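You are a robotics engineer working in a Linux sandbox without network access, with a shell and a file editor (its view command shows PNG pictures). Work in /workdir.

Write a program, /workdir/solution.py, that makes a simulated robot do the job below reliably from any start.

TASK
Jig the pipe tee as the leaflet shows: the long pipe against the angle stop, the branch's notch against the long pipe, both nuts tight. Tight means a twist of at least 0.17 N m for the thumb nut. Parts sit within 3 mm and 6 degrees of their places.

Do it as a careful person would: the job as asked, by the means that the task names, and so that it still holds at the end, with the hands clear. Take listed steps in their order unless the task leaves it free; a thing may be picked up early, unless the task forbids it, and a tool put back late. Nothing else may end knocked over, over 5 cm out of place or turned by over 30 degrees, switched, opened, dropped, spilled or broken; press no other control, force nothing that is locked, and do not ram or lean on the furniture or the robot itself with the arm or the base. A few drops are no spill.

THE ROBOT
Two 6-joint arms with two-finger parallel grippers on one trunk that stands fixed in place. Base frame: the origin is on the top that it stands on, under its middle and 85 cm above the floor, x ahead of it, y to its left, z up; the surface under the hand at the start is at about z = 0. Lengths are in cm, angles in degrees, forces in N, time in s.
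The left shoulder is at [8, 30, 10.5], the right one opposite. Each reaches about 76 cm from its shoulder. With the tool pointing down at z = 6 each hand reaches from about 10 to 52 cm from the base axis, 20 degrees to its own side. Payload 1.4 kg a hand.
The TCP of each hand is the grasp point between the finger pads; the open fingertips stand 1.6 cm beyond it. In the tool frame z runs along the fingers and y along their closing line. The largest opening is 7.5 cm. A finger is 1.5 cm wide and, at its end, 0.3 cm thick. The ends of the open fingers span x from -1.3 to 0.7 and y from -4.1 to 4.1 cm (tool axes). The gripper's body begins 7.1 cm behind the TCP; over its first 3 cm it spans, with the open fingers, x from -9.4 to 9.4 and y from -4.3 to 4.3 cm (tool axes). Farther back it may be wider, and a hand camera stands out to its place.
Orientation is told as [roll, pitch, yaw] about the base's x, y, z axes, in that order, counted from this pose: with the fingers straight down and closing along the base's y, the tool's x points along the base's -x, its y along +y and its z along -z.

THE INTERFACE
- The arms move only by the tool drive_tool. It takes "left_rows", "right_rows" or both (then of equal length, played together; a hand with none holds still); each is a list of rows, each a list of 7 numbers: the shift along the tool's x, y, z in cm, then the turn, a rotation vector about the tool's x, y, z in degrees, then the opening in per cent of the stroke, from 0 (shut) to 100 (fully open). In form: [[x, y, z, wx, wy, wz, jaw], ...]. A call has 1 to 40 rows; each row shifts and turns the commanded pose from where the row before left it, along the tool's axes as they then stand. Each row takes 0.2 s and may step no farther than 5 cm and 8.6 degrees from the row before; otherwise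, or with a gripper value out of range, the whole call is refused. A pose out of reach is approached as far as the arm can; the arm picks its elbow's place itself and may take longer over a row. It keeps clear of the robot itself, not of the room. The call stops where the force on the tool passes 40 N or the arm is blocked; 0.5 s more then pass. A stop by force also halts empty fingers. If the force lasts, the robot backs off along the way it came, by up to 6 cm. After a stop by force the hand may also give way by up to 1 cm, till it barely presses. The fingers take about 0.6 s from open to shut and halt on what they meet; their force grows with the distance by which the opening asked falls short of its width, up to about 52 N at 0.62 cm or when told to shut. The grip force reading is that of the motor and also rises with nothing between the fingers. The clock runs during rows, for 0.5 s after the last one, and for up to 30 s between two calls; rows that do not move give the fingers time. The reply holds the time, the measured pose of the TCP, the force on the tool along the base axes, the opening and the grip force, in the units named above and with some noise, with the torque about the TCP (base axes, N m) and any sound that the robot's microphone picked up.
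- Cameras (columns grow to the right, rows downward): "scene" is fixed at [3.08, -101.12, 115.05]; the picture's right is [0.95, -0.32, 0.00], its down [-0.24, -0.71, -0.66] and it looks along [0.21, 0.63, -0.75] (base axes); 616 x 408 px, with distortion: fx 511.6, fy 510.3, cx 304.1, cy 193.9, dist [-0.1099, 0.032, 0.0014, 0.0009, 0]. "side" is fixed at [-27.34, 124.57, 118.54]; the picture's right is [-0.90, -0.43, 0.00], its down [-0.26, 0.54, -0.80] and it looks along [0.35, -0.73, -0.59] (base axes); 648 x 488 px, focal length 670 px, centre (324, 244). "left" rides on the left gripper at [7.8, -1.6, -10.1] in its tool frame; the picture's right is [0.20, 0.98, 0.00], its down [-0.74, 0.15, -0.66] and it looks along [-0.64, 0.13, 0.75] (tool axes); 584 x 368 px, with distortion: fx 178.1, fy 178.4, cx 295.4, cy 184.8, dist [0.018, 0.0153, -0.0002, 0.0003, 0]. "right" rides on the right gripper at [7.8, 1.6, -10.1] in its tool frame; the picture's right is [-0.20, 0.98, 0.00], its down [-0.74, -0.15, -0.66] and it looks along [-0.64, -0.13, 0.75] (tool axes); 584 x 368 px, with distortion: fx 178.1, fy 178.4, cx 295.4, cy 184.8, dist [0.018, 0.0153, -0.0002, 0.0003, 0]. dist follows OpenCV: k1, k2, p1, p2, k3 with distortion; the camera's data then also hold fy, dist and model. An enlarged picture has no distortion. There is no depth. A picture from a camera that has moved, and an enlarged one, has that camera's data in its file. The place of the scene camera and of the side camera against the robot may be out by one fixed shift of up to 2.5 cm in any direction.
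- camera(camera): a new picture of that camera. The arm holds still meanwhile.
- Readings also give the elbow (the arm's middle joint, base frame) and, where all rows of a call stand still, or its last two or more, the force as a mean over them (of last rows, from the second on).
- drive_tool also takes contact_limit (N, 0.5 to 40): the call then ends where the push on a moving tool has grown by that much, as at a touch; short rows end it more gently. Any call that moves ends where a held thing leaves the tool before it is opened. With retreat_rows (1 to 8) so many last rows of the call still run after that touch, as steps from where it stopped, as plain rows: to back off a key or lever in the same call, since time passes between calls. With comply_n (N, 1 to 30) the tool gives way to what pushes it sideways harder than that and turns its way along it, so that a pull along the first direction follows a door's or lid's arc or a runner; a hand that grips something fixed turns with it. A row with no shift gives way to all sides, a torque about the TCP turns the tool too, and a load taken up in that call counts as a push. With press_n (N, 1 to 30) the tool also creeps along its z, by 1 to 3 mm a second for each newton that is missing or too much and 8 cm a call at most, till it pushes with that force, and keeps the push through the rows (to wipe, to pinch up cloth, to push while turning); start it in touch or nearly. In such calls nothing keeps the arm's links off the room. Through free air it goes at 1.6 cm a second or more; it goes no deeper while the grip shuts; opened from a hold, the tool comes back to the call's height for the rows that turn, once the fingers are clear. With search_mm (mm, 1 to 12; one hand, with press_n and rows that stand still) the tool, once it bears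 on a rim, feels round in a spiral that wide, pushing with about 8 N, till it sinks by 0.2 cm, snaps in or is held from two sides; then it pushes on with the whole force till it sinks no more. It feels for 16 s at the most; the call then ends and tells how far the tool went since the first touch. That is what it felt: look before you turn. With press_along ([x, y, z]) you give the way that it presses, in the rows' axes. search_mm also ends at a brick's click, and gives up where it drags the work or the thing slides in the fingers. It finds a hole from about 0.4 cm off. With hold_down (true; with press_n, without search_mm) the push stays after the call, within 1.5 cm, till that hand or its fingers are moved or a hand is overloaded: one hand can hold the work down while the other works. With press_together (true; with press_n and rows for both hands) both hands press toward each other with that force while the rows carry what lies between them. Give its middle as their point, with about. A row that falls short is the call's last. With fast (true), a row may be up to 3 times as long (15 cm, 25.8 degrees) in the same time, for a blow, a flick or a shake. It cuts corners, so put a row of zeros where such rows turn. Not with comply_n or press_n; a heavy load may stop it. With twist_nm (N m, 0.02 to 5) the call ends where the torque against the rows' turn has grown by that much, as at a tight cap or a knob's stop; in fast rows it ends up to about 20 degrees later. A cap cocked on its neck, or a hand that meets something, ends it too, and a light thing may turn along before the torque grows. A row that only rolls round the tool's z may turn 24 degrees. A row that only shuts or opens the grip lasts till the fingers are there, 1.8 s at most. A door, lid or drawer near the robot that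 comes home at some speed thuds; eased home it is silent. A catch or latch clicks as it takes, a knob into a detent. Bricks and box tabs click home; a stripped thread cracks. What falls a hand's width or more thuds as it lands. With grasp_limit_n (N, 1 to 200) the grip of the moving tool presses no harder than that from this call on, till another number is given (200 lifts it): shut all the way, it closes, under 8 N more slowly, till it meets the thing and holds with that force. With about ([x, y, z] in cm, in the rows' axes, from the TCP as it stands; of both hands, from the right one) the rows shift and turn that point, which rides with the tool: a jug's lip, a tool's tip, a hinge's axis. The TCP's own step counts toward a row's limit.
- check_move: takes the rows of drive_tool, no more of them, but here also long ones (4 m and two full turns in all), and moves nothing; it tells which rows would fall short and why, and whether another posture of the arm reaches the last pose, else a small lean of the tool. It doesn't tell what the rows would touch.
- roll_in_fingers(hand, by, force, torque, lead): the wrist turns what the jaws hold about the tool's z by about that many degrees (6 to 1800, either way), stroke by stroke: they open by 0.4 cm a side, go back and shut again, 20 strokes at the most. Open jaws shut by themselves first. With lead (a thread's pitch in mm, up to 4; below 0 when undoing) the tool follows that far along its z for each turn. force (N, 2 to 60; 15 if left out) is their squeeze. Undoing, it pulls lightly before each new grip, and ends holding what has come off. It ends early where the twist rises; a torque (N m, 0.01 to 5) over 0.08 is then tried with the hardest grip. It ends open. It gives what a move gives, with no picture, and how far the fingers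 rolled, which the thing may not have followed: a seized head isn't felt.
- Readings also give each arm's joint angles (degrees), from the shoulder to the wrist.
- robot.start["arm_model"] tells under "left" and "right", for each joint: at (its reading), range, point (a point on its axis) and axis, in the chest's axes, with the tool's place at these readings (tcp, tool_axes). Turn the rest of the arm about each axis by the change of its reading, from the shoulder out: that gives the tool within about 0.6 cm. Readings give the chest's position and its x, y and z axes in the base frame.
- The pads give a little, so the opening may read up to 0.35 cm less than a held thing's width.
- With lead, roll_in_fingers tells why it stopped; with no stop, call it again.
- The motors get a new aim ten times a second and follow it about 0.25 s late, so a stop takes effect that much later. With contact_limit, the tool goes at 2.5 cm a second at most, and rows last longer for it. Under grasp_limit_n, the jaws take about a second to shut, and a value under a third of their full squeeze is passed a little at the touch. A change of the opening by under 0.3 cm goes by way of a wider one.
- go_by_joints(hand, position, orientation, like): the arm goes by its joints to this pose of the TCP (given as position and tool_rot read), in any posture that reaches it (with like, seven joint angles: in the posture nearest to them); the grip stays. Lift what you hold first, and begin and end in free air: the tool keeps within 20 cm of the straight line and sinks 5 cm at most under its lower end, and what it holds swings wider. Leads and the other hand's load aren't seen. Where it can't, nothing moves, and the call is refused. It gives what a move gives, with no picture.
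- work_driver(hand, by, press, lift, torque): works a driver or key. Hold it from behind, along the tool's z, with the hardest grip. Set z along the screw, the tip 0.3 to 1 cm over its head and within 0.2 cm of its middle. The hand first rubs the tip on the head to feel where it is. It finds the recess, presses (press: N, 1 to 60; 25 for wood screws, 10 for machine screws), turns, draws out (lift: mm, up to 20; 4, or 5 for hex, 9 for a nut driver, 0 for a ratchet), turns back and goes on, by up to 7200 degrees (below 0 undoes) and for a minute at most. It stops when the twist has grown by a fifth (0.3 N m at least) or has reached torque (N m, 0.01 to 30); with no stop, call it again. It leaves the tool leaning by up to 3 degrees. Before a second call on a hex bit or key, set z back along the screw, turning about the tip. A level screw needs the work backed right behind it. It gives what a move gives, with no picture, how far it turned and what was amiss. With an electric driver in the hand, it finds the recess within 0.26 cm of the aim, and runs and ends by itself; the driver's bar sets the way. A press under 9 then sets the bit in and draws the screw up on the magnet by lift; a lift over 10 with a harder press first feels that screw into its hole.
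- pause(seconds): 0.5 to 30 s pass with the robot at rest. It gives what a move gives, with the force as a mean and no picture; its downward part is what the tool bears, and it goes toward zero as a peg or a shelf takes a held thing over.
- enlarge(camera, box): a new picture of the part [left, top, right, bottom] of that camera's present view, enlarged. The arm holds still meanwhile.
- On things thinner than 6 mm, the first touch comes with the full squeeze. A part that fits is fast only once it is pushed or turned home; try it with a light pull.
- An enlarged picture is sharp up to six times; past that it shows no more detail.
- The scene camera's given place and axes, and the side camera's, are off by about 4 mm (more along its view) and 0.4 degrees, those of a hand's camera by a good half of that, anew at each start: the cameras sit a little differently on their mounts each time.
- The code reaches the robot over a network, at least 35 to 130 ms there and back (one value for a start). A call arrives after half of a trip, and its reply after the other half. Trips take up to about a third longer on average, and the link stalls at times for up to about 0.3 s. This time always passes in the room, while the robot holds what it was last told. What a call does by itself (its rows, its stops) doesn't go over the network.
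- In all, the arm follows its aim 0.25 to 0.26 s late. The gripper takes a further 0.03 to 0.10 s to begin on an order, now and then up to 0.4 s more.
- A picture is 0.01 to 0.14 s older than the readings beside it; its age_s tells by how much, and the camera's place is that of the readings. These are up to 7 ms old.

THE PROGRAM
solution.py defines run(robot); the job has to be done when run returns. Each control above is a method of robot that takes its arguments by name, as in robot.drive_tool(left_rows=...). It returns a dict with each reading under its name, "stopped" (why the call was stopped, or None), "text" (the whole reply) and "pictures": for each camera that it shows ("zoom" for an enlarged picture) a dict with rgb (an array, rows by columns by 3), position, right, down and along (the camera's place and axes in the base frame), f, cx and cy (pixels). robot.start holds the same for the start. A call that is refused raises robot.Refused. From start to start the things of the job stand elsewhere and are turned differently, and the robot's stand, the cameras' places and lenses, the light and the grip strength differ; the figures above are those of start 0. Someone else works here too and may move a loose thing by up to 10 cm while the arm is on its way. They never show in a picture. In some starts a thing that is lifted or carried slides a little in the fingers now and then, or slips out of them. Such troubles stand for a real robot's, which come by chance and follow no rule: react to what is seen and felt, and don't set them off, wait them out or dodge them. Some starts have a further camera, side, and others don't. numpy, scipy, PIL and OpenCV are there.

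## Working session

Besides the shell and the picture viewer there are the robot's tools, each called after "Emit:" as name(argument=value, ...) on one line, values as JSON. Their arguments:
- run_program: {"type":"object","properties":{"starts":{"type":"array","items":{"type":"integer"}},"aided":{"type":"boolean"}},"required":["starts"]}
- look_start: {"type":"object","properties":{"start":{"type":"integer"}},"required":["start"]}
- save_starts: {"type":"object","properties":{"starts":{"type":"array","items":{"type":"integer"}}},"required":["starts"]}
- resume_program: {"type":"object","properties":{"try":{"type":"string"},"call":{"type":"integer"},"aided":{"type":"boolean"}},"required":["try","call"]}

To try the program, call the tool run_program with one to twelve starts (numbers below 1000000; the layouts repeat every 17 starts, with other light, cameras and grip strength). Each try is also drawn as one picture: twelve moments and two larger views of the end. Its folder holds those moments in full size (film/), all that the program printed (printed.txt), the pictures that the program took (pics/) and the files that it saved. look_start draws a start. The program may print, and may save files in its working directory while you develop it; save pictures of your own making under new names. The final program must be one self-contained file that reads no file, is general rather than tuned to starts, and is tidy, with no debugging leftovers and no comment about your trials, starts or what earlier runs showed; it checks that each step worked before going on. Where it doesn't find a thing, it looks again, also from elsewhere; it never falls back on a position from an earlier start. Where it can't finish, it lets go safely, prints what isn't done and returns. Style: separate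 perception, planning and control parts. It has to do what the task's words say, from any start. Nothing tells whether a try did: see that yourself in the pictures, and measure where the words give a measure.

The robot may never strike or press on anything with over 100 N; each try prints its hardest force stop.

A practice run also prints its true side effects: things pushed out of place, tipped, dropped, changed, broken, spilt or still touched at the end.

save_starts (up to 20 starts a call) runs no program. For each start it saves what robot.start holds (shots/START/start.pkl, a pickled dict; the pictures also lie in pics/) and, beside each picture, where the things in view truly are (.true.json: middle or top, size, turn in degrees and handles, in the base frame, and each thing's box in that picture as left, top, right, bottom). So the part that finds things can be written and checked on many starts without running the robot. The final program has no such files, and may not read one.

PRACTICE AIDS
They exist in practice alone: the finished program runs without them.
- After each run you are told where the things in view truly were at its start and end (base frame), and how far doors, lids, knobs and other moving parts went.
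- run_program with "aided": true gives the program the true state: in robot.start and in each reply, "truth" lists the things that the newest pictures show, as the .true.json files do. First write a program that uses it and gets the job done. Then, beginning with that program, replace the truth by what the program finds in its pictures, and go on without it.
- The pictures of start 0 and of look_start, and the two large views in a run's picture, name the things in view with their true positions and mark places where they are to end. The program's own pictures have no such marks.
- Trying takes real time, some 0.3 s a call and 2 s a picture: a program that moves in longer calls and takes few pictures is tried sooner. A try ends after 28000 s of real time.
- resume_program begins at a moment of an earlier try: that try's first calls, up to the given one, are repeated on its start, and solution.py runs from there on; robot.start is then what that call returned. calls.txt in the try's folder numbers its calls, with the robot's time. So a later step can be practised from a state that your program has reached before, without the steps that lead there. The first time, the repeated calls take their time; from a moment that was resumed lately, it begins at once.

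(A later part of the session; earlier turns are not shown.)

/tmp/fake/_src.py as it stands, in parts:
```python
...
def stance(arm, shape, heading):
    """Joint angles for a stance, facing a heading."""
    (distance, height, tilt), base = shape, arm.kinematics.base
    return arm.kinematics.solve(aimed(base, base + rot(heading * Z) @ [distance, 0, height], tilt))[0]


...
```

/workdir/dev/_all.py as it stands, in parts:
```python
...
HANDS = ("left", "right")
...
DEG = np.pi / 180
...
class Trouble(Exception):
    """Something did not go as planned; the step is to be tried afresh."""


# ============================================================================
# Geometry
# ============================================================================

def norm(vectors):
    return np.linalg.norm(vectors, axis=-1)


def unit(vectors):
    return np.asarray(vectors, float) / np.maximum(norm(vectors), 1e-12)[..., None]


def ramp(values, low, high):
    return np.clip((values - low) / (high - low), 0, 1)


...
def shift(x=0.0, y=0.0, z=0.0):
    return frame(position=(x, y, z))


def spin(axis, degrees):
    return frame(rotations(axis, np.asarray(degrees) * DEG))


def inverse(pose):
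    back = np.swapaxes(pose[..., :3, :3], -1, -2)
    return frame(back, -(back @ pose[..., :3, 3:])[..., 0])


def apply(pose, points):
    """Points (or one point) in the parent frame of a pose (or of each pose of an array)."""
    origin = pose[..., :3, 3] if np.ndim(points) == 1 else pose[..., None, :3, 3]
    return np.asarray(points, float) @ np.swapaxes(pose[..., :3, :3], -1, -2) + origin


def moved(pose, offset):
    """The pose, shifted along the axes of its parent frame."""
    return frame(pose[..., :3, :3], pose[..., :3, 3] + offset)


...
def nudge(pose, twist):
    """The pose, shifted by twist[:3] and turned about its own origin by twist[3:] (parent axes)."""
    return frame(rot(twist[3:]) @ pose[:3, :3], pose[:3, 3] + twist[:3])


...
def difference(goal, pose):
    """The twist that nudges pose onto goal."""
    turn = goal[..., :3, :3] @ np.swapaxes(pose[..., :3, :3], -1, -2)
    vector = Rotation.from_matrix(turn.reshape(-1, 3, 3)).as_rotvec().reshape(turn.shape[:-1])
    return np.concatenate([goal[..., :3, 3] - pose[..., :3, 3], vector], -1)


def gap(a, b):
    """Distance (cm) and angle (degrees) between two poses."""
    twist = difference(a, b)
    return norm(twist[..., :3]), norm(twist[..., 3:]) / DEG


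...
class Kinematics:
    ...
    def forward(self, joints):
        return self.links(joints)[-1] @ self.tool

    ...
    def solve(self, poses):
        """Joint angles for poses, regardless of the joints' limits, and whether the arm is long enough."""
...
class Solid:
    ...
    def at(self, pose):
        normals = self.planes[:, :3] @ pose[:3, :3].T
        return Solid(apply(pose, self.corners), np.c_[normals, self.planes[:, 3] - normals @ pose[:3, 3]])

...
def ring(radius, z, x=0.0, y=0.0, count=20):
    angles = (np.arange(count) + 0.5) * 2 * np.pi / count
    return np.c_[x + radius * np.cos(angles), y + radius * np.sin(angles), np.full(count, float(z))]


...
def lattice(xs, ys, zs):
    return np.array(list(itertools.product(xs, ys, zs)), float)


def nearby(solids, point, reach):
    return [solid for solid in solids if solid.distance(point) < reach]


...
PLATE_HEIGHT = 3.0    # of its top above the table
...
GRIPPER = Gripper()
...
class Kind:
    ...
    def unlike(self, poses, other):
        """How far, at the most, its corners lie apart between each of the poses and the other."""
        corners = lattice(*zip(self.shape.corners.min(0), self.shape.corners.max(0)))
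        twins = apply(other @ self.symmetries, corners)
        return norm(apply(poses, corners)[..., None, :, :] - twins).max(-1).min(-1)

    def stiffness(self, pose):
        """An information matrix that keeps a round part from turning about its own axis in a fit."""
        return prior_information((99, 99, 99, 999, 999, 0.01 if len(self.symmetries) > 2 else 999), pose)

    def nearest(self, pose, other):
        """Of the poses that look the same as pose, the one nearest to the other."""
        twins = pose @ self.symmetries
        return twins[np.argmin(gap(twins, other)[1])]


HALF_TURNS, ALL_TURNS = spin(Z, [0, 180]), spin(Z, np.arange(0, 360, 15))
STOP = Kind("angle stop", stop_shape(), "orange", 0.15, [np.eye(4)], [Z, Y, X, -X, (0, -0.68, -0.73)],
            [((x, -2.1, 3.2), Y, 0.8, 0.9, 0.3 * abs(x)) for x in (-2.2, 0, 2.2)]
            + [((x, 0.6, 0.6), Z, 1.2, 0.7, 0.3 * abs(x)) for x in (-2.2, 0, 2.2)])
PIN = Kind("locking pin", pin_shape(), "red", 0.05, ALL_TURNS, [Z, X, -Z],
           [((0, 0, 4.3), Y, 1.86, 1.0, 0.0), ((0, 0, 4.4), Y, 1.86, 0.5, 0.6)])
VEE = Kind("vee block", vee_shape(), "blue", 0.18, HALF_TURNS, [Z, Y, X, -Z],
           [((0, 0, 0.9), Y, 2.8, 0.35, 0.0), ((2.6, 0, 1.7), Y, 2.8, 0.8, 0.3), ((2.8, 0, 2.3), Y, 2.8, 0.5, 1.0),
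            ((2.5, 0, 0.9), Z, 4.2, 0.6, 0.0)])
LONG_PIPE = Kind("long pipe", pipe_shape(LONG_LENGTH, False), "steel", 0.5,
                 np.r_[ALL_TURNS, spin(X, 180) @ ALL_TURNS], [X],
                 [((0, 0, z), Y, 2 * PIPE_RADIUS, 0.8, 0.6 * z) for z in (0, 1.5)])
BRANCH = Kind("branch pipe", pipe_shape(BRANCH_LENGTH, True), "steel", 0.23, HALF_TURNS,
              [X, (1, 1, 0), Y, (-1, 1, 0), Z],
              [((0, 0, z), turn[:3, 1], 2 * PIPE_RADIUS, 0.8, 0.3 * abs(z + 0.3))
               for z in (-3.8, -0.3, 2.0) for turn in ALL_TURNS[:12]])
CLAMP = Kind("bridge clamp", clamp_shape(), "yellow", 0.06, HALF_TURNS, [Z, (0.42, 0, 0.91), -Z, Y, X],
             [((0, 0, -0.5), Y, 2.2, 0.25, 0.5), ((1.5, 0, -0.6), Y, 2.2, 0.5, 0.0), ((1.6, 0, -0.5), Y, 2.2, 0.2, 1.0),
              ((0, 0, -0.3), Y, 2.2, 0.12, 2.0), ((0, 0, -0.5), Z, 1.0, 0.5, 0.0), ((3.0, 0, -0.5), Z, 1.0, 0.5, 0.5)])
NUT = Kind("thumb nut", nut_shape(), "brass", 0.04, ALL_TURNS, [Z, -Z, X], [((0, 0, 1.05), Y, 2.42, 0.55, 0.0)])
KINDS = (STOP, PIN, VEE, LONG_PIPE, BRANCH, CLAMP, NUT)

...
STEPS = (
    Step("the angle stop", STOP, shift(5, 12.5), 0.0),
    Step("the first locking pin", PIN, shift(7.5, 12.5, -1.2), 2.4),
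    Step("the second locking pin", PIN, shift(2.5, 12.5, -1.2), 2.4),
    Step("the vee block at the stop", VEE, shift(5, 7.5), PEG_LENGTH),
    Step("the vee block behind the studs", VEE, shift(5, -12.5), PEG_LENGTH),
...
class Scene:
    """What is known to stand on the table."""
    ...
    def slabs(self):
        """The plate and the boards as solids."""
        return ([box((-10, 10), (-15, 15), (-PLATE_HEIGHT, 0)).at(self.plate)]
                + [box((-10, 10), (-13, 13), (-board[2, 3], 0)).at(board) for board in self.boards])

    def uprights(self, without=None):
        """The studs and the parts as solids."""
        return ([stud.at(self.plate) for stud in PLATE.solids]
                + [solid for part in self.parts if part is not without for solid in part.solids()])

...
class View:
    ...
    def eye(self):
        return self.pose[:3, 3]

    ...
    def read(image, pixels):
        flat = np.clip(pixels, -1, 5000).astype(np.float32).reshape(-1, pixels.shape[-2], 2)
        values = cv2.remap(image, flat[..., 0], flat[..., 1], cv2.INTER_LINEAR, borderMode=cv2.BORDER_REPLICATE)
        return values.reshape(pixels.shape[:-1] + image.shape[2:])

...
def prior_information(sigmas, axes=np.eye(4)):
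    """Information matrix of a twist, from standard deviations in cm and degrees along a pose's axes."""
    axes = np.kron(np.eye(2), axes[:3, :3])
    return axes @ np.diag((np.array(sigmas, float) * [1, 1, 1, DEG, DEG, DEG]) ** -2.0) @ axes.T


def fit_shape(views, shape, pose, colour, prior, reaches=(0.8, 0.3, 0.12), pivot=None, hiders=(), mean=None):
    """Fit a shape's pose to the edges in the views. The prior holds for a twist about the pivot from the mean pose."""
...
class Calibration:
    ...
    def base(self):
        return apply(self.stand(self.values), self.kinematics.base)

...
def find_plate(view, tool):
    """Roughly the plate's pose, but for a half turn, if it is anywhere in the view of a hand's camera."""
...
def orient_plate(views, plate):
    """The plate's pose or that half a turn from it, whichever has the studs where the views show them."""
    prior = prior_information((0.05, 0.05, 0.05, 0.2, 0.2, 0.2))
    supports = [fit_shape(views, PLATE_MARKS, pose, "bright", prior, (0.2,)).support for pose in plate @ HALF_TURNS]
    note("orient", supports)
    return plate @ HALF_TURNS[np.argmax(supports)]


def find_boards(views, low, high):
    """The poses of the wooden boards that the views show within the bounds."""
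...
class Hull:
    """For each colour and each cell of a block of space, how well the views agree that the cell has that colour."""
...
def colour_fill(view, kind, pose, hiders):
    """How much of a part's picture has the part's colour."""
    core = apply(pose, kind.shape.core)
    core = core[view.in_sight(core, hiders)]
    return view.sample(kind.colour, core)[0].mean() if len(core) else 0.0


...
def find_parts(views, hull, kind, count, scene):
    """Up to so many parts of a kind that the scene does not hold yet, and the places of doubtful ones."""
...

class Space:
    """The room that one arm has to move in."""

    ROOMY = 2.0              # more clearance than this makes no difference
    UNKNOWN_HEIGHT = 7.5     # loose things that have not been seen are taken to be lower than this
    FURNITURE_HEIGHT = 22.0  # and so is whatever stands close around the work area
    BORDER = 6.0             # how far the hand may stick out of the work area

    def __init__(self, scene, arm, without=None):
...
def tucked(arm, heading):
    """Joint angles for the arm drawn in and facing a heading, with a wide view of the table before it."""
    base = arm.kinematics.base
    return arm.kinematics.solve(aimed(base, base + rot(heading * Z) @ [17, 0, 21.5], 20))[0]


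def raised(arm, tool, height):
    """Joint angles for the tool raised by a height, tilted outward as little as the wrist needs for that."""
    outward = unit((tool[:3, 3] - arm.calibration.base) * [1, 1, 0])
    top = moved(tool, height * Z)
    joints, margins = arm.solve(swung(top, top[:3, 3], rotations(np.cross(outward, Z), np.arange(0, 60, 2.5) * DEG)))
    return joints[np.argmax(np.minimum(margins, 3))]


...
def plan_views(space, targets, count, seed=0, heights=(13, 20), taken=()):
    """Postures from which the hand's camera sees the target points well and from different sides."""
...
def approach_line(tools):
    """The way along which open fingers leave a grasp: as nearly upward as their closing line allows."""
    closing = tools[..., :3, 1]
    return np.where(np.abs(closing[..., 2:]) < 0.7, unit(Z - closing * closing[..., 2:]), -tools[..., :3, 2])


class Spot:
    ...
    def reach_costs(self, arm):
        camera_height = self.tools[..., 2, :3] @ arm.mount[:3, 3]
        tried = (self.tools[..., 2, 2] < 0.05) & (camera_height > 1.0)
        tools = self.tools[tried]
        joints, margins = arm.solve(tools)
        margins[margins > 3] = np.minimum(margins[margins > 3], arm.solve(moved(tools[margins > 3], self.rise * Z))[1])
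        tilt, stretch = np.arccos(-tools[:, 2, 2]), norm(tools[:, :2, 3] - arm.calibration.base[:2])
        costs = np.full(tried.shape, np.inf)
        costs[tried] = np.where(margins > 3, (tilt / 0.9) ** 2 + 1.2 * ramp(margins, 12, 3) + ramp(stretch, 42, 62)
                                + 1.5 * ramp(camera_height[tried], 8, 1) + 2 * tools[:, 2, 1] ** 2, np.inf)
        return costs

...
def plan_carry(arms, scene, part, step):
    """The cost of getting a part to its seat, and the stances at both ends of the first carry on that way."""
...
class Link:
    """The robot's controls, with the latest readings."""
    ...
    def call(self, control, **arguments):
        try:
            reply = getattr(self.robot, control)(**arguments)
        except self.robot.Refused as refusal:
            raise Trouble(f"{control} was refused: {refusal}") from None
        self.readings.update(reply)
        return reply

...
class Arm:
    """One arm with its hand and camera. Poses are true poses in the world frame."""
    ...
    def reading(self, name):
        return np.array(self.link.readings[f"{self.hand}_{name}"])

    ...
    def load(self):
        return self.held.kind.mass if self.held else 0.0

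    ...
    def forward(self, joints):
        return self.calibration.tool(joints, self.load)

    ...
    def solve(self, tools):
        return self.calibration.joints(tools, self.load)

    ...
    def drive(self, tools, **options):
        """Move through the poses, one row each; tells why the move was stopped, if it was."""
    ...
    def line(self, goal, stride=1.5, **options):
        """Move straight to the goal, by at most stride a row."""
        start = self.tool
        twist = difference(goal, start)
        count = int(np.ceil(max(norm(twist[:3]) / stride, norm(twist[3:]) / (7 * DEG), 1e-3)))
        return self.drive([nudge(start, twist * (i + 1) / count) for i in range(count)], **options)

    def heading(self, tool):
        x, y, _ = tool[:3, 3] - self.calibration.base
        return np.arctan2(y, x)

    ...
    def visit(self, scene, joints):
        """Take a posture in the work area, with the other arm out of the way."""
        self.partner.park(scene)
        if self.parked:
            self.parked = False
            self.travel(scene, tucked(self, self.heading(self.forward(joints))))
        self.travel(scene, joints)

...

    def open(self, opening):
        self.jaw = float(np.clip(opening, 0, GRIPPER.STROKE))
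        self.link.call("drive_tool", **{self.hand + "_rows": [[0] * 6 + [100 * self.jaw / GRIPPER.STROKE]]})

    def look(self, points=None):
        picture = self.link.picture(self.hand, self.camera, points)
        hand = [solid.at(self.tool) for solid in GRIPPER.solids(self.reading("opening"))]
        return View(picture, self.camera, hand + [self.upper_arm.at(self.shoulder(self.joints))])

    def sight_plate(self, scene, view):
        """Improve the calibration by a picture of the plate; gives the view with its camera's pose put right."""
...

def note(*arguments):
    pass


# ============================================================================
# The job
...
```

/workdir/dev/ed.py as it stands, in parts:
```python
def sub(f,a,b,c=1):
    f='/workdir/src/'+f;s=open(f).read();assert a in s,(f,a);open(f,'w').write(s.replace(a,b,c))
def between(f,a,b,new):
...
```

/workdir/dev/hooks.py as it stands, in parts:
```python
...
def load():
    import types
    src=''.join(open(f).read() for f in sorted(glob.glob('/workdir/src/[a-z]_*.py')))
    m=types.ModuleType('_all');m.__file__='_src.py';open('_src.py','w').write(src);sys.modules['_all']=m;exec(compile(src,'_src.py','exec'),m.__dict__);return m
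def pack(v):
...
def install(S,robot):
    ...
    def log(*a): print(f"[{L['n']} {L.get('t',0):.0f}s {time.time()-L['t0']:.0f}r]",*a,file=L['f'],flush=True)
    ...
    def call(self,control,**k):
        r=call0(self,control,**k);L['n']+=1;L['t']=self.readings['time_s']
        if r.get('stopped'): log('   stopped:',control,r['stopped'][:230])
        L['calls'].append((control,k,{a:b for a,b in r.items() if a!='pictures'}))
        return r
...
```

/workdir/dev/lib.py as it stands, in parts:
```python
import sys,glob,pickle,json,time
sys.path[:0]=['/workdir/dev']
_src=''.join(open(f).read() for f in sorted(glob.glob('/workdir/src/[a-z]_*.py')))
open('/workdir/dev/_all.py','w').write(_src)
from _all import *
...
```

```bash
cd /workdir && python - <<'E'
import sys;sys.path[:0]=['dev']
from ed import *
sub('h_routes.py','+ ramp(stretch, 42, 62)\n','+ 2.5 * ramp(stretch, 42, 62)\n')
sub('a_geometry.py','''    """Something did not go as planned; the step is to be tried afresh."""
''','''    """Something did not go as planned; the step is to be tried afresh."""


class Lost(Trouble):
    """A part is not where it was believed to be."""

    def __init__(self, part):
        super().__init__(f"a {part.kind.name} is not where it was")
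        self.part = part
''')
sub('c_parts.py','''    def stiffness(self, pose):''','''    def region(self, pose, margin):
        """The corners of a box around a part."""
        return apply(pose, lattice(*zip(self.shape.corners.min(0) - margin, self.shape.corners.max(0) + margin)))

    def stiffness(self, pose):''')
sub('c_parts.py','''        corners = lattice(*zip(self.shape.corners.min(0), self.shape.corners.max(0)))
''','''        corners = self.region(np.eye(4), 0.0)
''')
open('src/f_search.py','a').write('''

def follow(view, kind, pose, starts, prior, pivot, hiders):
    """Fit a part that is believed to be at a pose to one view, trying the other starts if it is not quite there."""
    best = (-1.0, pose)
    for start in (pose, *starts):
        for reaches in ((0.35, 0.2, 0.1), (0.9, 0.55, 0.3, 0.15, 0.1)):
            fit = fit_shape([view], kind.shape, start, kind.colour, prior + kind.stiffness(start), reaches, pivot, hiders)
            merit = fit.support * (0.5 + 0.5 * colour_fill(view, kind, fit.pose, hiders)) * ramp(fit.count, 5, 25)
            if merit > best[0] + 0.02:
                best = (merit, fit.pose, fit)
        if best[0] > 0.62:
            break
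    note("part", "%.2f" % best[0], kind, view, pose, best[2])
    return best[:2]


def follow_loose(view, scene, part):
    """How convincingly a view shows a part that lies near its last place, and its pose."""
    hiders = nearby(scene.slabs() + scene.uprights(part), part.middle, 16)
    starts = [moved(part.pose, offset) for offset in ring(1.2, 0, count=4)]
    prior = prior_information((0.8, 0.8, 0.3, 2, 2, 8))
    return follow(view, part.kind, part.pose, starts, prior, part.middle, hiders)


def follow_held(view, scene, part, tool, hold):
    """How convincingly a view shows a part in the fingers, where it may have slid, and its pose."""
    slides = [spin(Y, angle) for angle in (-28, -14, 14, 28)] + [shift(x=-1), shift(x=1), shift(z=0.8)]
    prior = prior_information((0.4, 0.12, 0.3, 1, 6, 1), tool)
    hiders = nearby(scene.slabs() + scene.uprights(part), tool[:3, 3], 16)
    return follow(view, part.kind, tool @ hold, [tool @ slide @ hold for slide in slides], prior, tool[:3, 3], hiders)
''')
sub('i_control.py','''

def note(*arguments):
    pass
''','')
sub('i_control.py','''    def open(self, opening):
        self.jaw = float(np.clip(opening, 0, GRIPPER.STROKE))
        self.link.call("drive_tool", **{self.hand + "_rows": [[0] * 6 + [100 * self.jaw / GRIPPER.STROKE]]})
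''','''    def still(self, count=1, **options):
        """Rows that leave the tool where it is; the options may press or search with it."""
        rows = [[0] * 6 + [100 * self.jaw / GRIPPER.STROKE]] * count
        return self.link.call("drive_tool", **{self.hand + "_rows": rows}, **options)

    def open(self, opening):
        self.jaw = float(np.clip(opening, 0, GRIPPER.STROKE))
        self.still()

    def shut(self, force=50):
        """Shut the fingers; gives the width that they stop at."""
        self.jaw = 0.0
        self.still(grasp_limit_n=force)
        for _ in range(3):
            width = self.reading("opening")
            self.still(2)
            if abs(self.reading("opening") - width) < 0.04:
                break
        return self.reading("opening")

    def alight(self, goal, way=Z, tolerance=0.04):
        """Come to a pose exactly: always from the same side, so that the joints' friction leaves the same lag."""
        for _ in range(4):
            miss = difference(goal, self.tool)
            if norm(np.cross(miss[:3], way)) < tolerance and abs(miss[:3] @ way) < 0.2 and norm(miss[3:]) < 0.5 * DEG:
                break
            back = moved(goal, 0.9 * way)
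            self.drive(stepped(self.tool, back, 1.0) + [back] + stepped(back, goal, 0.45))
            note("alight", difference(goal, self.tool) / [1, 1, 1, DEG, DEG, DEG])

    def feel(self, goal, force):
        """Move slowly towards a goal until something firm is in the way; gives the distance that is left."""
        way = unit(goal[:3, 3] - self.tool[:3, 3])
        left = np.inf
        for _ in range(4):
            before, stopped = left, self.line(goal, 0.4, contact_limit=force)
            left = (goal[:3, 3] - self.tool[:3, 3]) @ way
            note("feel", "%.2f" % left, self.reading("contact_force"), bool(stopped))
            if not stopped or left < 0.1 or left > before - 0.12:
                break
        return left
''')
between('i_control.py','''        start = self.tool
        twist = difference(goal, start)''','''    def heading(''','''        return self.drive(stepped(self.tool, goal, stride), **options)

''')
sub('g_planning.py','''class Space:''','''def stepped(start, goal, stride):
    """Tool poses on the straight way to a goal, one for each row of a move."""
    twist = difference(goal, start)
    count = int(np.ceil(max(norm(twist[:3]) / stride, norm(twist[3:]) / (7 * DEG), 1e-3)))
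    return [nudge(start, twist * (i + 1) / count) for i in range(count)]


class Space:''')
E
cat > src/j_skills.py <<'E'


class Handling:
    """Takes a part up and puts it down with one arm, by sight and by touch."""

    CONVINCING = 0.4

    def __init__(self, arm, scene, part):
        self.arm, self.scene, self.part, self.kind = arm, scene, part, part.kind

    def locate(self, on_plate=False):
        """Look at the part where it lies."""
        arm, part = self.arm, self.part
        view = arm.look(self.kind.region(part.pose, 5.0 if on_plate else 2.0))
        view = on_plate and arm.sight_plate(self.scene, view) or view
        merit, pose = follow_loose(view, self.scene, part)
        if merit < self.CONVINCING:
            raise Lost(part)
        part.pose = pose

    def check_grip(self, width):
        self.part.pose = self.arm.tool @ self.arm.hold
        if self.arm.reading("opening") < width - 0.6:
            self.arm.held = None
            raise Lost(self.part)

    def regard(self, with_plate):
        """Look how the part sits in the fingers, and where the plate is from there."""
        arm = self.arm
        region = self.kind.region(arm.tool @ arm.hold, 1.0)
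        if with_plate:
            region = np.r_[region, ring(7, PLATE_HEIGHT, *arm.tool[:2, 3], count=8)]
        view = arm.look(region)
        view = with_plate and arm.sight_plate(self.scene, view) or view
        merit, pose = follow_held(view, self.scene, self.part, arm.tool, arm.hold)
        if merit > self.CONVINCING - 0.1:
            arm.hold = inverse(arm.tool) @ pose
        self.part.pose = arm.tool @ arm.hold

    def standoff(self, grasp):
        """The shift that takes the fingertips from a grasp to just clear of the part."""
        tool = self.part.pose @ grasp
        way = approach_line(tool)
        reach = (apply(self.part.pose, self.kind.shape.corners) - apply(tool, GRIPPER.END * Z)) @ way
        return min(reach.max() + 0.8, 4.5) * way

    def take(self, stance):
        arm, part = self.arm, self.part
        part.pose, part.step = self.kind.nearest(part.pose, stance.pose), None
        standoff = self.standoff(stance.grasp)
        arm.visit(self.scene, raised(arm, moved(part.pose @ stance.grasp, standoff), 2.5))
        arm.open(stance.opening)
        for _ in range(2):
            self.locate()
            distance, angle = gap(part.pose @ stance.grasp, stance.pose @ stance.grasp)
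            if distance > 1.5 or angle > 12:
                raise Trouble(f"the {self.kind.name} lies otherwise than planned")
            arm.alight(moved(part.pose @ stance.grasp, standoff), unit(standoff), 0.1)
        if arm.feel(part.pose @ stance.grasp, 7) > 0.3:
            raise Trouble(f"the fingers met something on their way around the {self.kind.name}")
        note("at grasp", difference(part.pose @ stance.grasp, arm.tool) / [1, 1, 1, DEG, DEG, DEG])
        width = arm.shut()
        note("width", width, stance.width)
        if abs(width - stance.width) > 0.45:
            raise Trouble(f"the fingers did not close on the {self.kind.name} as they should")
        slid = apply(inverse(arm.tool) @ part.pose, stance.grasp[:3, 3])
        arm.held, arm.hold = part, shift(slid[0], 0, slid[2]) @ inverse(stance.grasp)
        arm.line(moved(arm.tool, stance.rise * Z), 0.5)
        self.check_grip(stance.width)
        self.regard(False)

    def hover(self, goal, height, width):
        """Bring the held part exactly over a pose."""
        arm, above = self.arm, moved(goal, height * Z)
        arm.visit(self.scene, raised(arm, above @ inverse(arm.hold), 1.8))
        for turn in range(4):
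            self.check_grip(width)
            self.regard(True)
            miss = difference(above, self.part.pose)
            note("hover", miss / [1, 1, 1, DEG, DEG, DEG])
            if turn and norm(miss[:2]) < 0.07 and norm(miss[3:]) < 1.0 * DEG:
                return
            if arm.solve(above @ inverse(arm.hold))[1] < 1:
                raise Trouble(f"the {self.kind.name} has slid too far in the fingers")
            arm.alight(above @ inverse(arm.hold))

    def lower(self, goal, beyond=0.35):
        """Lower the held part to a pose and a little beyond; gives its height over the pose when it bears."""
        arm = self.arm
        arm.feel(moved(arm.tool, ((goal - arm.tool @ arm.hold)[2, 3] - beyond) * Z), 7)
        return (arm.tool @ arm.hold - goal)[2, 3]

    def insert(self, goal):
        """Lower the held part into its holes, feeling round for them if it lands on their rims."""
        arm = self.arm
        height = self.lower(goal)
        note("lowered", height)
        if height > 0.3:
            reply = arm.still(2, press_n=12, search_mm=4, press_along=list(-arm.tool[2, :3]))
            note("search", reply["text"][:400])
            height = (arm.tool @ arm.hold - goal)[2, 3]
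            note("searched", height)
        if height > 0.3:
            raise Trouble(f"the {self.kind.name} does not go home")

    def release(self, opening):
        arm, part = self.arm, self.part
        part.pose = arm.tool @ arm.hold
        standoff = self.standoff(inverse(arm.hold))
        arm.open(opening)
        arm.still(2)
        arm.held = None
        arm.line(moved(arm.tool, standoff), 0.6)

    def put(self, stance, step):
        """Put the held part down on its way, or seat it for a step."""
        arm, part = self.arm, self.part
        if stance.use == "take":
            self.hover(stance.pose, 0.6, stance.width)
            if self.lower(stance.pose) > 0.4:
                raise Trouble(f"the {self.kind.name} met something on its way down")
        else:
            slide = self.scene.plate[:3, :3] @ step.slide
            self.hover(moved(stance.pose, -slide), step.entry + 0.5, stance.width)
            self.insert(moved(stance.pose, -slide))
            if slide.any():
                self.regard(True)
                left = (stance.pose - part.pose)[:3, 3] @ unit(slide)
                arm.feel(moved(arm.tool, (left + 0.3) * unit(slide)), 6)
        self.release(stance.opening)
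        self.locate(True)
        miss = difference(stance.pose, part.pose)
        note("put", miss / [1, 1, 1, DEG, DEG, DEG])
        if stance.use == "seat":
            if norm(miss[:3]) > 0.25 or norm(miss[3:]) > 4 * DEG:
                raise Trouble(f"{step.name} does not sit right")
            part.step = step
E
cat > src/k_job.py <<'E'


# ============================================================================
# The job
# ============================================================================

class Job:
    def __init__(self, robot):
        self.link = Link(robot)
        self.arms = [Arm(self.link, hand) for hand in HANDS]
        self.arms[0].partner, self.arms[1].partner = self.arms[::-1]
        self.scene = Scene(shift(200, 0, PLATE_HEIGHT))

    @property
    def workers(self):
        """The arms that have been calibrated."""
        return [arm for arm in self.arms if len(arm.calibration.sightings) >= 4]

    def look_out(self, arm, heading):
        """A wide view from high up; the heading counts in degrees towards the arm's own side."""
        arm.visit(self.scene, tucked(arm, np.sign(arm.kinematics.base[1]) * heading * DEG))
        return arm.look()

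    def find_fixture(self):
        """Look round until two views agree on the plate's place."""
        seen = []
        for arm, heading in itertools.product(self.arms, (-15, -45, 15, 45)):
            plate = find_plate(self.look_out(arm, heading), arm.tool)
            if plate is not None:
                for other in seen:
                    other = min(other @ HALF_TURNS, key=lambda pose: gap(pose, plate)[1])
                    distance, angle = gap(plate, other)
                    if distance < 3.5 and angle < 10:
                        self.scene = Scene(nudge(plate, difference(other, plate) / 2))
                        return
                seen.append(plate)
        raise Trouble("the fixture plate is not to be seen")

    def tour(self, arm, targets, count, seed, heights=(13, 20)):
        """Take postures from which the hand's camera sees the targets, and give a view from each."""
        for joints in plan_views(Space(self.scene, arm), targets, count, seed, heights):
            try:
                arm.visit(self.scene, joints)
            except Trouble as trouble:
                note("tour", trouble)
                continue
            yield arm.look(targets)

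    def calibrate(self, arm):
        """Learn an arm's errors from its pictures of the plate; gives these."""
        targets = apply(self.scene.plate, lattice(np.linspace(-11, 11, 4), np.linspace(-16, 16, 6), [0]))
        views = []
        for seed in range(3):
            for view in self.tour(arm, targets, 6 - len(views), seed, (15, 20)):
                views += filter(None, [arm.sight_plate(self.scene, view)])
        return views

    def survey(self, centre, count, reach=16.0, seed=0):
        """Views of the table around a point, by the arm that is nearest."""
        arm = min(self.workers, key=lambda arm: norm(arm.calibration.base - centre))
        steps = np.linspace(-reach, reach, 7)
        return list(self.tour(arm, centre * [1, 1, 0] + lattice(steps, steps, [2.5]), count, seed))

    def missing(self, kind):
        return sum(step.kind is kind for step in STEPS) - sum(part.kind is kind for part in self.scene.parts)

    def detect(self, views, low, high):
        """Add the missing parts that the views show within the bounds; gives the places of doubtful ones."""
        kinds = [kind for kind in KINDS if self.missing(kind)]
        hull = Hull(views, low, high, {kind.colour for kind in kinds}, self.scene.slabs())
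        doubtful = []
        for kind in kinds:
            parts, places = find_parts(views, hull, kind, self.missing(kind), self.scene)
            self.scene.parts += parts
            doubtful += places if self.missing(kind) else []
        note("parts", [(part.kind.name[:4], part.middle.round(1)) for part in self.scene.parts])
        return doubtful

    def search(self, places):
        """Look closely around these places, and then all over the work area, until no part is missing."""
        corners = np.concatenate([slab.corners for slab in self.scene.slabs()])
        low, high = corners.min(0), corners.max(0)
        patches = lattice([low[0] + 1, high[0] - 4], np.linspace(low[1], high[1], 5), [0])
        places = list(places) + sorted(patches, key=lambda patch: norm(patch - places[0]) if places else 0)
        for seed in range(14):
            if not places or not any(map(self.missing, KINDS)):
                break
            centre = places.pop(0)
            views = self.survey(centre, 4, 12.0, seed + 1)
            doubtful = self.detect(views, centre - 19, centre + 19) if views else []
            places[:0] = [place for place in doubtful[:1] if norm((place - centre)[:2]) > 8]

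    def take_stock(self):
        """Calibrate the arms that can work at the plate, and find the boards and the parts."""
        scene, views = self.scene, []
        for arm in self.arms[::-1] if self.arms[0].parked else self.arms:
            if norm(arm.kinematics.base - scene.plate[:3, 3]) < 62:
                close = self.calibrate(arm)
                scene.plate = orient_plate(close, scene.plate) if not views else scene.plate
                views += close + [self.look_out(arm, heading) for heading in (-50, 0, 50)]
        if not self.workers:
            raise Trouble("the fixture plate is not seen clearly enough")
        middle = scene.plate[:3, 3]
        scene.boards = find_boards(views, middle - (30, 60, 0), middle + (30, 60, 0))
        for board in sorted(scene.boards, key=lambda board: board[1, 3]):
            views += self.survey(board[:3, 3], 4)
        corners = np.concatenate([slab.corners for slab in scene.slabs()])
        low, high = corners.min(0) - 12, corners.max(0) + 12
        scene.boards = find_boards(views, low, high)
        self.search(self.detect(views, low, high))

    def advance(self, step):
        """Make one carry towards a step."""
        holder = next((arm for arm in self.arms if arm.held), None)
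        parts = [holder.held] if holder else [part for part in self.scene.parts if part.kind is step.kind and not part.step]
        if not parts:
            self.search([])
            raise Trouble(f"no {step.kind.name} is to be found")
        plans = [(*plan_carry(self.workers, self.scene, part, step), part) for part in parts]
        cost, stances, part = min(plans, key=lambda plan: plan[0])
        if not stances:
            raise Trouble(f"the hands cannot get the {step.kind.name} to its place")
        handling = Handling(stances[0].arm, self.scene, part)
        if not holder:
            handling.take(stances[0])
        handling.put(stances[1], step)

    def back_off(self):
        """Draw the working hand back from whatever it touches."""
        for arm in self.arms:
            if not arm.parked:
                if not arm.held and arm.jaw == 0:
                    arm.open(arm.reading("opening") + 1.0)
                arm.line(arm.forward(raised(arm, arm.tool, 3.5)), 0.6)

    def carry_out(self, step):
        for _ in range(10):
            note("step", step.name)
            try:
                self.advance(step)
            except Trouble as trouble:
                note("trouble", trouble)
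                self.back_off()
                if isinstance(trouble, Lost):
                    self.scene.parts.remove(trouble.part)
                    self.search([trouble.part.middle])
            if any(part.step is step for part in self.scene.parts):
                return
        raise Trouble(f"{step.name} could not be set")
E
python - <<'E'
import sys;sys.path[:0]=['/workdir/dev']
from ed import *
sub('c_parts.py','KINDS = (STOP, PIN, VEE, LONG_PIPE, BRANCH, CLAMP, NUT)','KINDS = (STOP, VEE, PIN, CLAMP, NUT, LONG_PIPE, BRANCH)  # the plainest to see first')
s=open('/workdir/dev/hooks.py').read()
s=s.replace("m.__file__='_src.py';","m.__file__='_src.py';m.note=lambda *a:None;")
s=s.replace("""        L['calls'].append(""","""        if r.get('truth'): L['truth']=r['truth']
        if control=='drive_tool' and not r.get('stopped') and ('out of reach' in r['text'] or 'sound' in r['text']): log('   text:',r['text'][:300].replace('\\n',' | '))
        L['calls'].append(""")
s+='''
def save_state(S,job,L,tag):
    class P(pickle.Pickler):
        def persistent_id(s,o):
            if isinstance(o,(S.Kind,S.Step)): return o.name
    d=dict(start={k:v for k,v in L['start'].items() if k!='truth'},scene=job.scene,arms=[{k:v for k,v in a.__dict__.items() if k not in('link','partner','view')} for a in job.arms],
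           extra={k:v for k,v in job.__dict__.items() if k not in('link','arms','scene')})
    P(open(f"state_{job.link.readings['time_s']:.2f}.pkl",'wb')).dump(d);L['log']('STATE',tag)
def load_state(S,robot,path=None):
    class U(pickle.Unpickler):
        def persistent_load(s,n): return [o for o in S.KINDS+S.STEPS if o.name==n][0]
    f=path or sorted(glob.glob(f"/workdir/runs/*/state_{robot.start['time_s']:.2f}.pkl"))[-1]
    d=U(open(f,'rb')).load()
    class R: start=d['start']
    job=S.Job(R);job.link.robot=robot;job.link.readings.update(robot.start);job.scene=d['scene'];job.__dict__.update(d['extra'])
    for a,x in zip(job.arms,d['arms']): a.__dict__.update(x)
    return job,d['start']
'''
open('/workdir/dev/hooks.py','w').write(s)
s=open('/workdir/dev/lib.py').read()
s=s.replace("open('/workdir/dev/_all.py','w').write(_src)","open('/workdir/dev/_all.py','w').write(_src+'\\ndef note(*a): pass\\n')")
open('/workdir/dev/lib.py','w').write(s)
E
cat > solution.py <<'E'
import sys; sys.path[:0]=['/workdir/dev']
from hooks import *
import json
def run(robot):
    S=load();L=install(S,robot);log=L['log'];cfg=json.load(open('/workdir/dev/cfg.json'))
    try:
        if robot.start['time_s']>0.5:
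            job,L['start']=load_state(S,robot);L['job']=job
        else:
            job=L['job']=S.Job(robot);L['start']=dict(robot.start)
            job.find_fixture();job.take_stock();save_state(S,job,L,'stock')
        if cfg.get('script'): exec(open(cfg['script']).read(),dict(S.__dict__,job=job,L=L,log=log,robot=robot,save=lambda t:save_state(S,job,L,t)))
        else:
          for step in S.STEPS[:cfg['until']]:
            if not any(p.step is step for p in job.scene.parts):
                job.carry_out(step);save_state(S,job,L,step.name)
    except Exception: log(traceback.format_exc());print(traceback.format_exc()[-300:])
    pickle.dump(dict(notes=L['notes'],calls=L['calls'],plate=job.scene.plate),open('out.pkl','wb'));print('real',time.time()-L['t0'],'cpu',time.process_time())
E
echo '{"until":6}' > dev/cfg.json; python dev/plan.py 0
```

```text
0 ang:L0.1[8,8] loc:L0.4[15,15] loc:L0.4[15,15] vee:L4.4[23,23] vee:L5.1[0,0]R2.0[0,0] vee:L1.4[15,15] lon:R0.2[0,15] bra:R0.7[0,0] bri:R1.1[15,15] thu:R2.6[15,15] thu:R2.9[23,23] 4s
```

Emit:
run_program(starts=[0,13], aided=true)

```text
start 0: the program ran to its end; ended at 484 s after 190 calls; force stops 0; side effects: tee pin1 is still touched; picture: runs/010_start0/film.png
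truly, at the start (base frame, cm): vee block middle [41.0, 26.0, 3.0], turned -90.0 degrees; vee block middle [41.5, 33.7, 2.1], turned -176.0 degrees; vee block middle [29.0, 26.0, 3.0], turned -90.0 degrees; angle stop middle [22.6, 26.0, 4.4], turned -90.0 degrees; locking pin middle [38.7, 9.2, 2.8], turned -23.0 degrees; locking pin middle [19.1, 8.2, 2.8], turned -180.0 degrees; long pipe middle [33.4, -38.0, 3.3], turned -98.0 degrees; notched branch pipe middle [37.9, -48.2, 3.3], turned -98.0 degrees; bridge clamp middle [19.9, -47.8, 2.6], turned -66.0 degrees; thumb nut middle [26.1, 18.5, 2.9], turned -171.0 degrees; thumb nut middle [21.3, 18.8, 2.9], turned -147.0 degrees; tooling board middle [32.5, 21.5, 1.1], turned -90.0 degrees; pipe board middle [32.7, -43.0, 1.2], turned -98.0 degrees; hollow metal block middle [59.2, -20.9, 5.6], turned -90.0 degrees; fixture plate middle [32.5, -9.0, 5.3], turned -90.0 degrees; steel base plate middle [59.4, -20.8, 0.4], turned -90.0 degrees
truly, at the end (base frame, cm): vee block middle [41.0, 26.0, 3.0], turned -90.0 degrees; vee block middle [41.5, 33.7, 2.1], turned -176.0 degrees; vee block middle [29.0, 26.0, 3.0], turned -90.0 degrees; angle stop middle [37.4, 3.1, 5.3], turned 0.0 degrees; locking pin middle [38.7, 9.2, 2.8], turned -23.0 degrees; locking pin middle [41.2, 3.2, 30.9], turned 118.0 degrees; long pipe middle [33.4, -38.0, 3.3], turned -98.0 degrees; notched branch pipe middle [37.9, -48.2, 3.3], turned -98.0 degrees; bridge clamp middle [19.9, -47.8, 2.6], turned -66.0 degrees; thumb nut middle [26.1, 18.5, 2.9], turned -171.0 degrees; thumb nut middle [21.3, 18.8, 2.9], turned -147.0 degrees; pipe board middle [32.7, -43.0, 1.2], turned -98.0 degrees; steel test strip middle [28.0,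 -64.0, 0.3], turned -87.0 degrees; fixture plate middle [32.5, -9.0, 5.3], turned -90.0 degrees; knurled fixture pin middle [55.0, -5.0, 0.9], turned -90.0 degrees; tooling board middle [32.5, 21.5, 1.1], turned -90.0 degrees
truly, parts that move: axis carriage slides from 0 (shut) to 1300 (open) mm: 0 at the start, 0 to 0 on the way, 0 at the end; emergency stop knob slides from 0 (shut) to 7 (open) mm: 0 at the start, 0 to 0 on the way, 0 at the end; axis far button slides from 0 (shut) to 4 (open) mm: -0 at the start, -0 to -0 on the way, -0 at the end; axis home button slides from 0 (shut) to 4 (open) mm: -0 at the start, -0 to -0 on the way, -0 at the end
_src.py:1432: RuntimeWarning: invalid value encountered in arccos
  tilt, stretch = np.arccos(-tools[:, 2, 2]), norm(tools[:, :2, 3] - arm.calibration.base[:2])
Traceback (most recent call last):
  File "solution.py", line 16, in run
    job.carry_out(step);save_state(S,job,L,step.name)
    ~~~~~~~~~~~~~^^^^^^
  File "_src.py", line 2039, in carry_out
    raise Trouble(f"{step.name} could not be set")
_all.Trouble: the first locking pin could not be set

real 654.5893223285675 cpu 136.1243032

start 13: the program ran to its end; ended at 462 s after 302 calls; force stops 0; side effects: none; picture: runs/010_start13/film.png
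truly, at the start (base frame, cm): vee block middle [34.2, 43.6, 2.1], turned 4.0 degrees; vee block middle [35.0, 36.0, 3.0], turned -90.0 degrees; vee block middle [29.0, 36.0, 3.0], turned -90.0 degrees; angle stop middle [22.6, 36.0, 4.4], turned -90.0 degrees; locking pin middle [32.7, 20.5, 2.8], turned 154.0 degrees; locking pin middle [28.3, 18.5, 2.8], turned -94.0 degrees; long pipe middle [33.0, -24.0, 3.3], turned -89.0 degrees; notched branch pipe middle [39.2, -33.3, 3.3], turned -89.0 degrees; bridge clamp middle [23.8, -41.6, 1.0], turned -160.0 degrees; thumb nut middle [33.2, 28.9, 2.9], turned -127.0 degrees; thumb nut middle [28.0, 26.9, 2.9], turned 115.0 degrees; pipe board middle [33.2, -29.0, 1.2], turned -89.0 degrees; tooling board middle [32.5, 31.5, 1.1], turned -90.0 degrees; gas nozzle middle [51.3, -52.8, 2.7], turned -30.0 degrees; hollow metal block middle [59.2, -10.9, 5.6], turned -90.0 degrees; steel test strip middle [28.0, -54.0, 0.3], turned -87.0 degrees
truly, at the end (base frame, cm): vee block middle [34.2, 43.6, 2.1], turned 4.0 degrees; vee block middle [35.0, 36.0, 3.0], turned -90.0 degrees; vee block middle [29.0, 36.0, 3.0], turned -90.0 degrees; angle stop middle [37.4, 13.1, 5.3], turned 0.0 degrees; locking pin middle [32.7, 20.5, 2.8], turned 154.0 degrees; locking pin middle [28.3, 18.5, 2.8], turned -94.0 degrees; long pipe middle [33.0, -24.0, 3.3], turned -89.0 degrees; notched branch pipe middle [39.2, -33.3, 3.3], turned -89.0 degrees; bridge clamp middle [23.8, -41.6, 1.0], turned -160.0 degrees; thumb nut middle [33.2, 28.9, 2.9], turned -126.0 degrees; thumb nut middle [28.0, 26.9, 2.9], turned 115.0 degrees; fixture plate middle [32.5, 1.0, 5.3], turned -90.0 degrees; knurled fixture pin middle [55.0, 5.0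, 0.9], turned -90.0 degrees; flat fixture stop middle [55.0, 2.8, 0.6], turned -90.0 degrees; tooling board middle [32.5, 31.5, 1.1], turned -90.0 degrees; knurled fixture pin middle [55.0, 0.0, 0.9], turned -19.0 degrees
truly, parts that move: emergency stop knob slides from 0 (shut) to 7 (open) mm: 0 at the start, 0 to 0 on the way, 0 at the end; axis far button slides from 0 (shut) to 4 (open) mm: -0 at the start, -0 to -0 on the way, -0 at the end; axis home button slides from 0 (shut) to 4 (open) mm: -0 at the start, -0 to -0 on the way, -0 at the end
Traceback (most recent call last):
  File "solution.py", line 16, in run
    job.carry_out(step);save_state(S,job,L,step.name)
    ~~~~~~~~~~~~~^^^^^^
  File "_src.py", line 2039, in carry_out
    raise Trouble(f"{step.name} could not be set")
_all.Trouble: the angle stop could not be set

real 573.4824261665344 cpu 77.235909046
```

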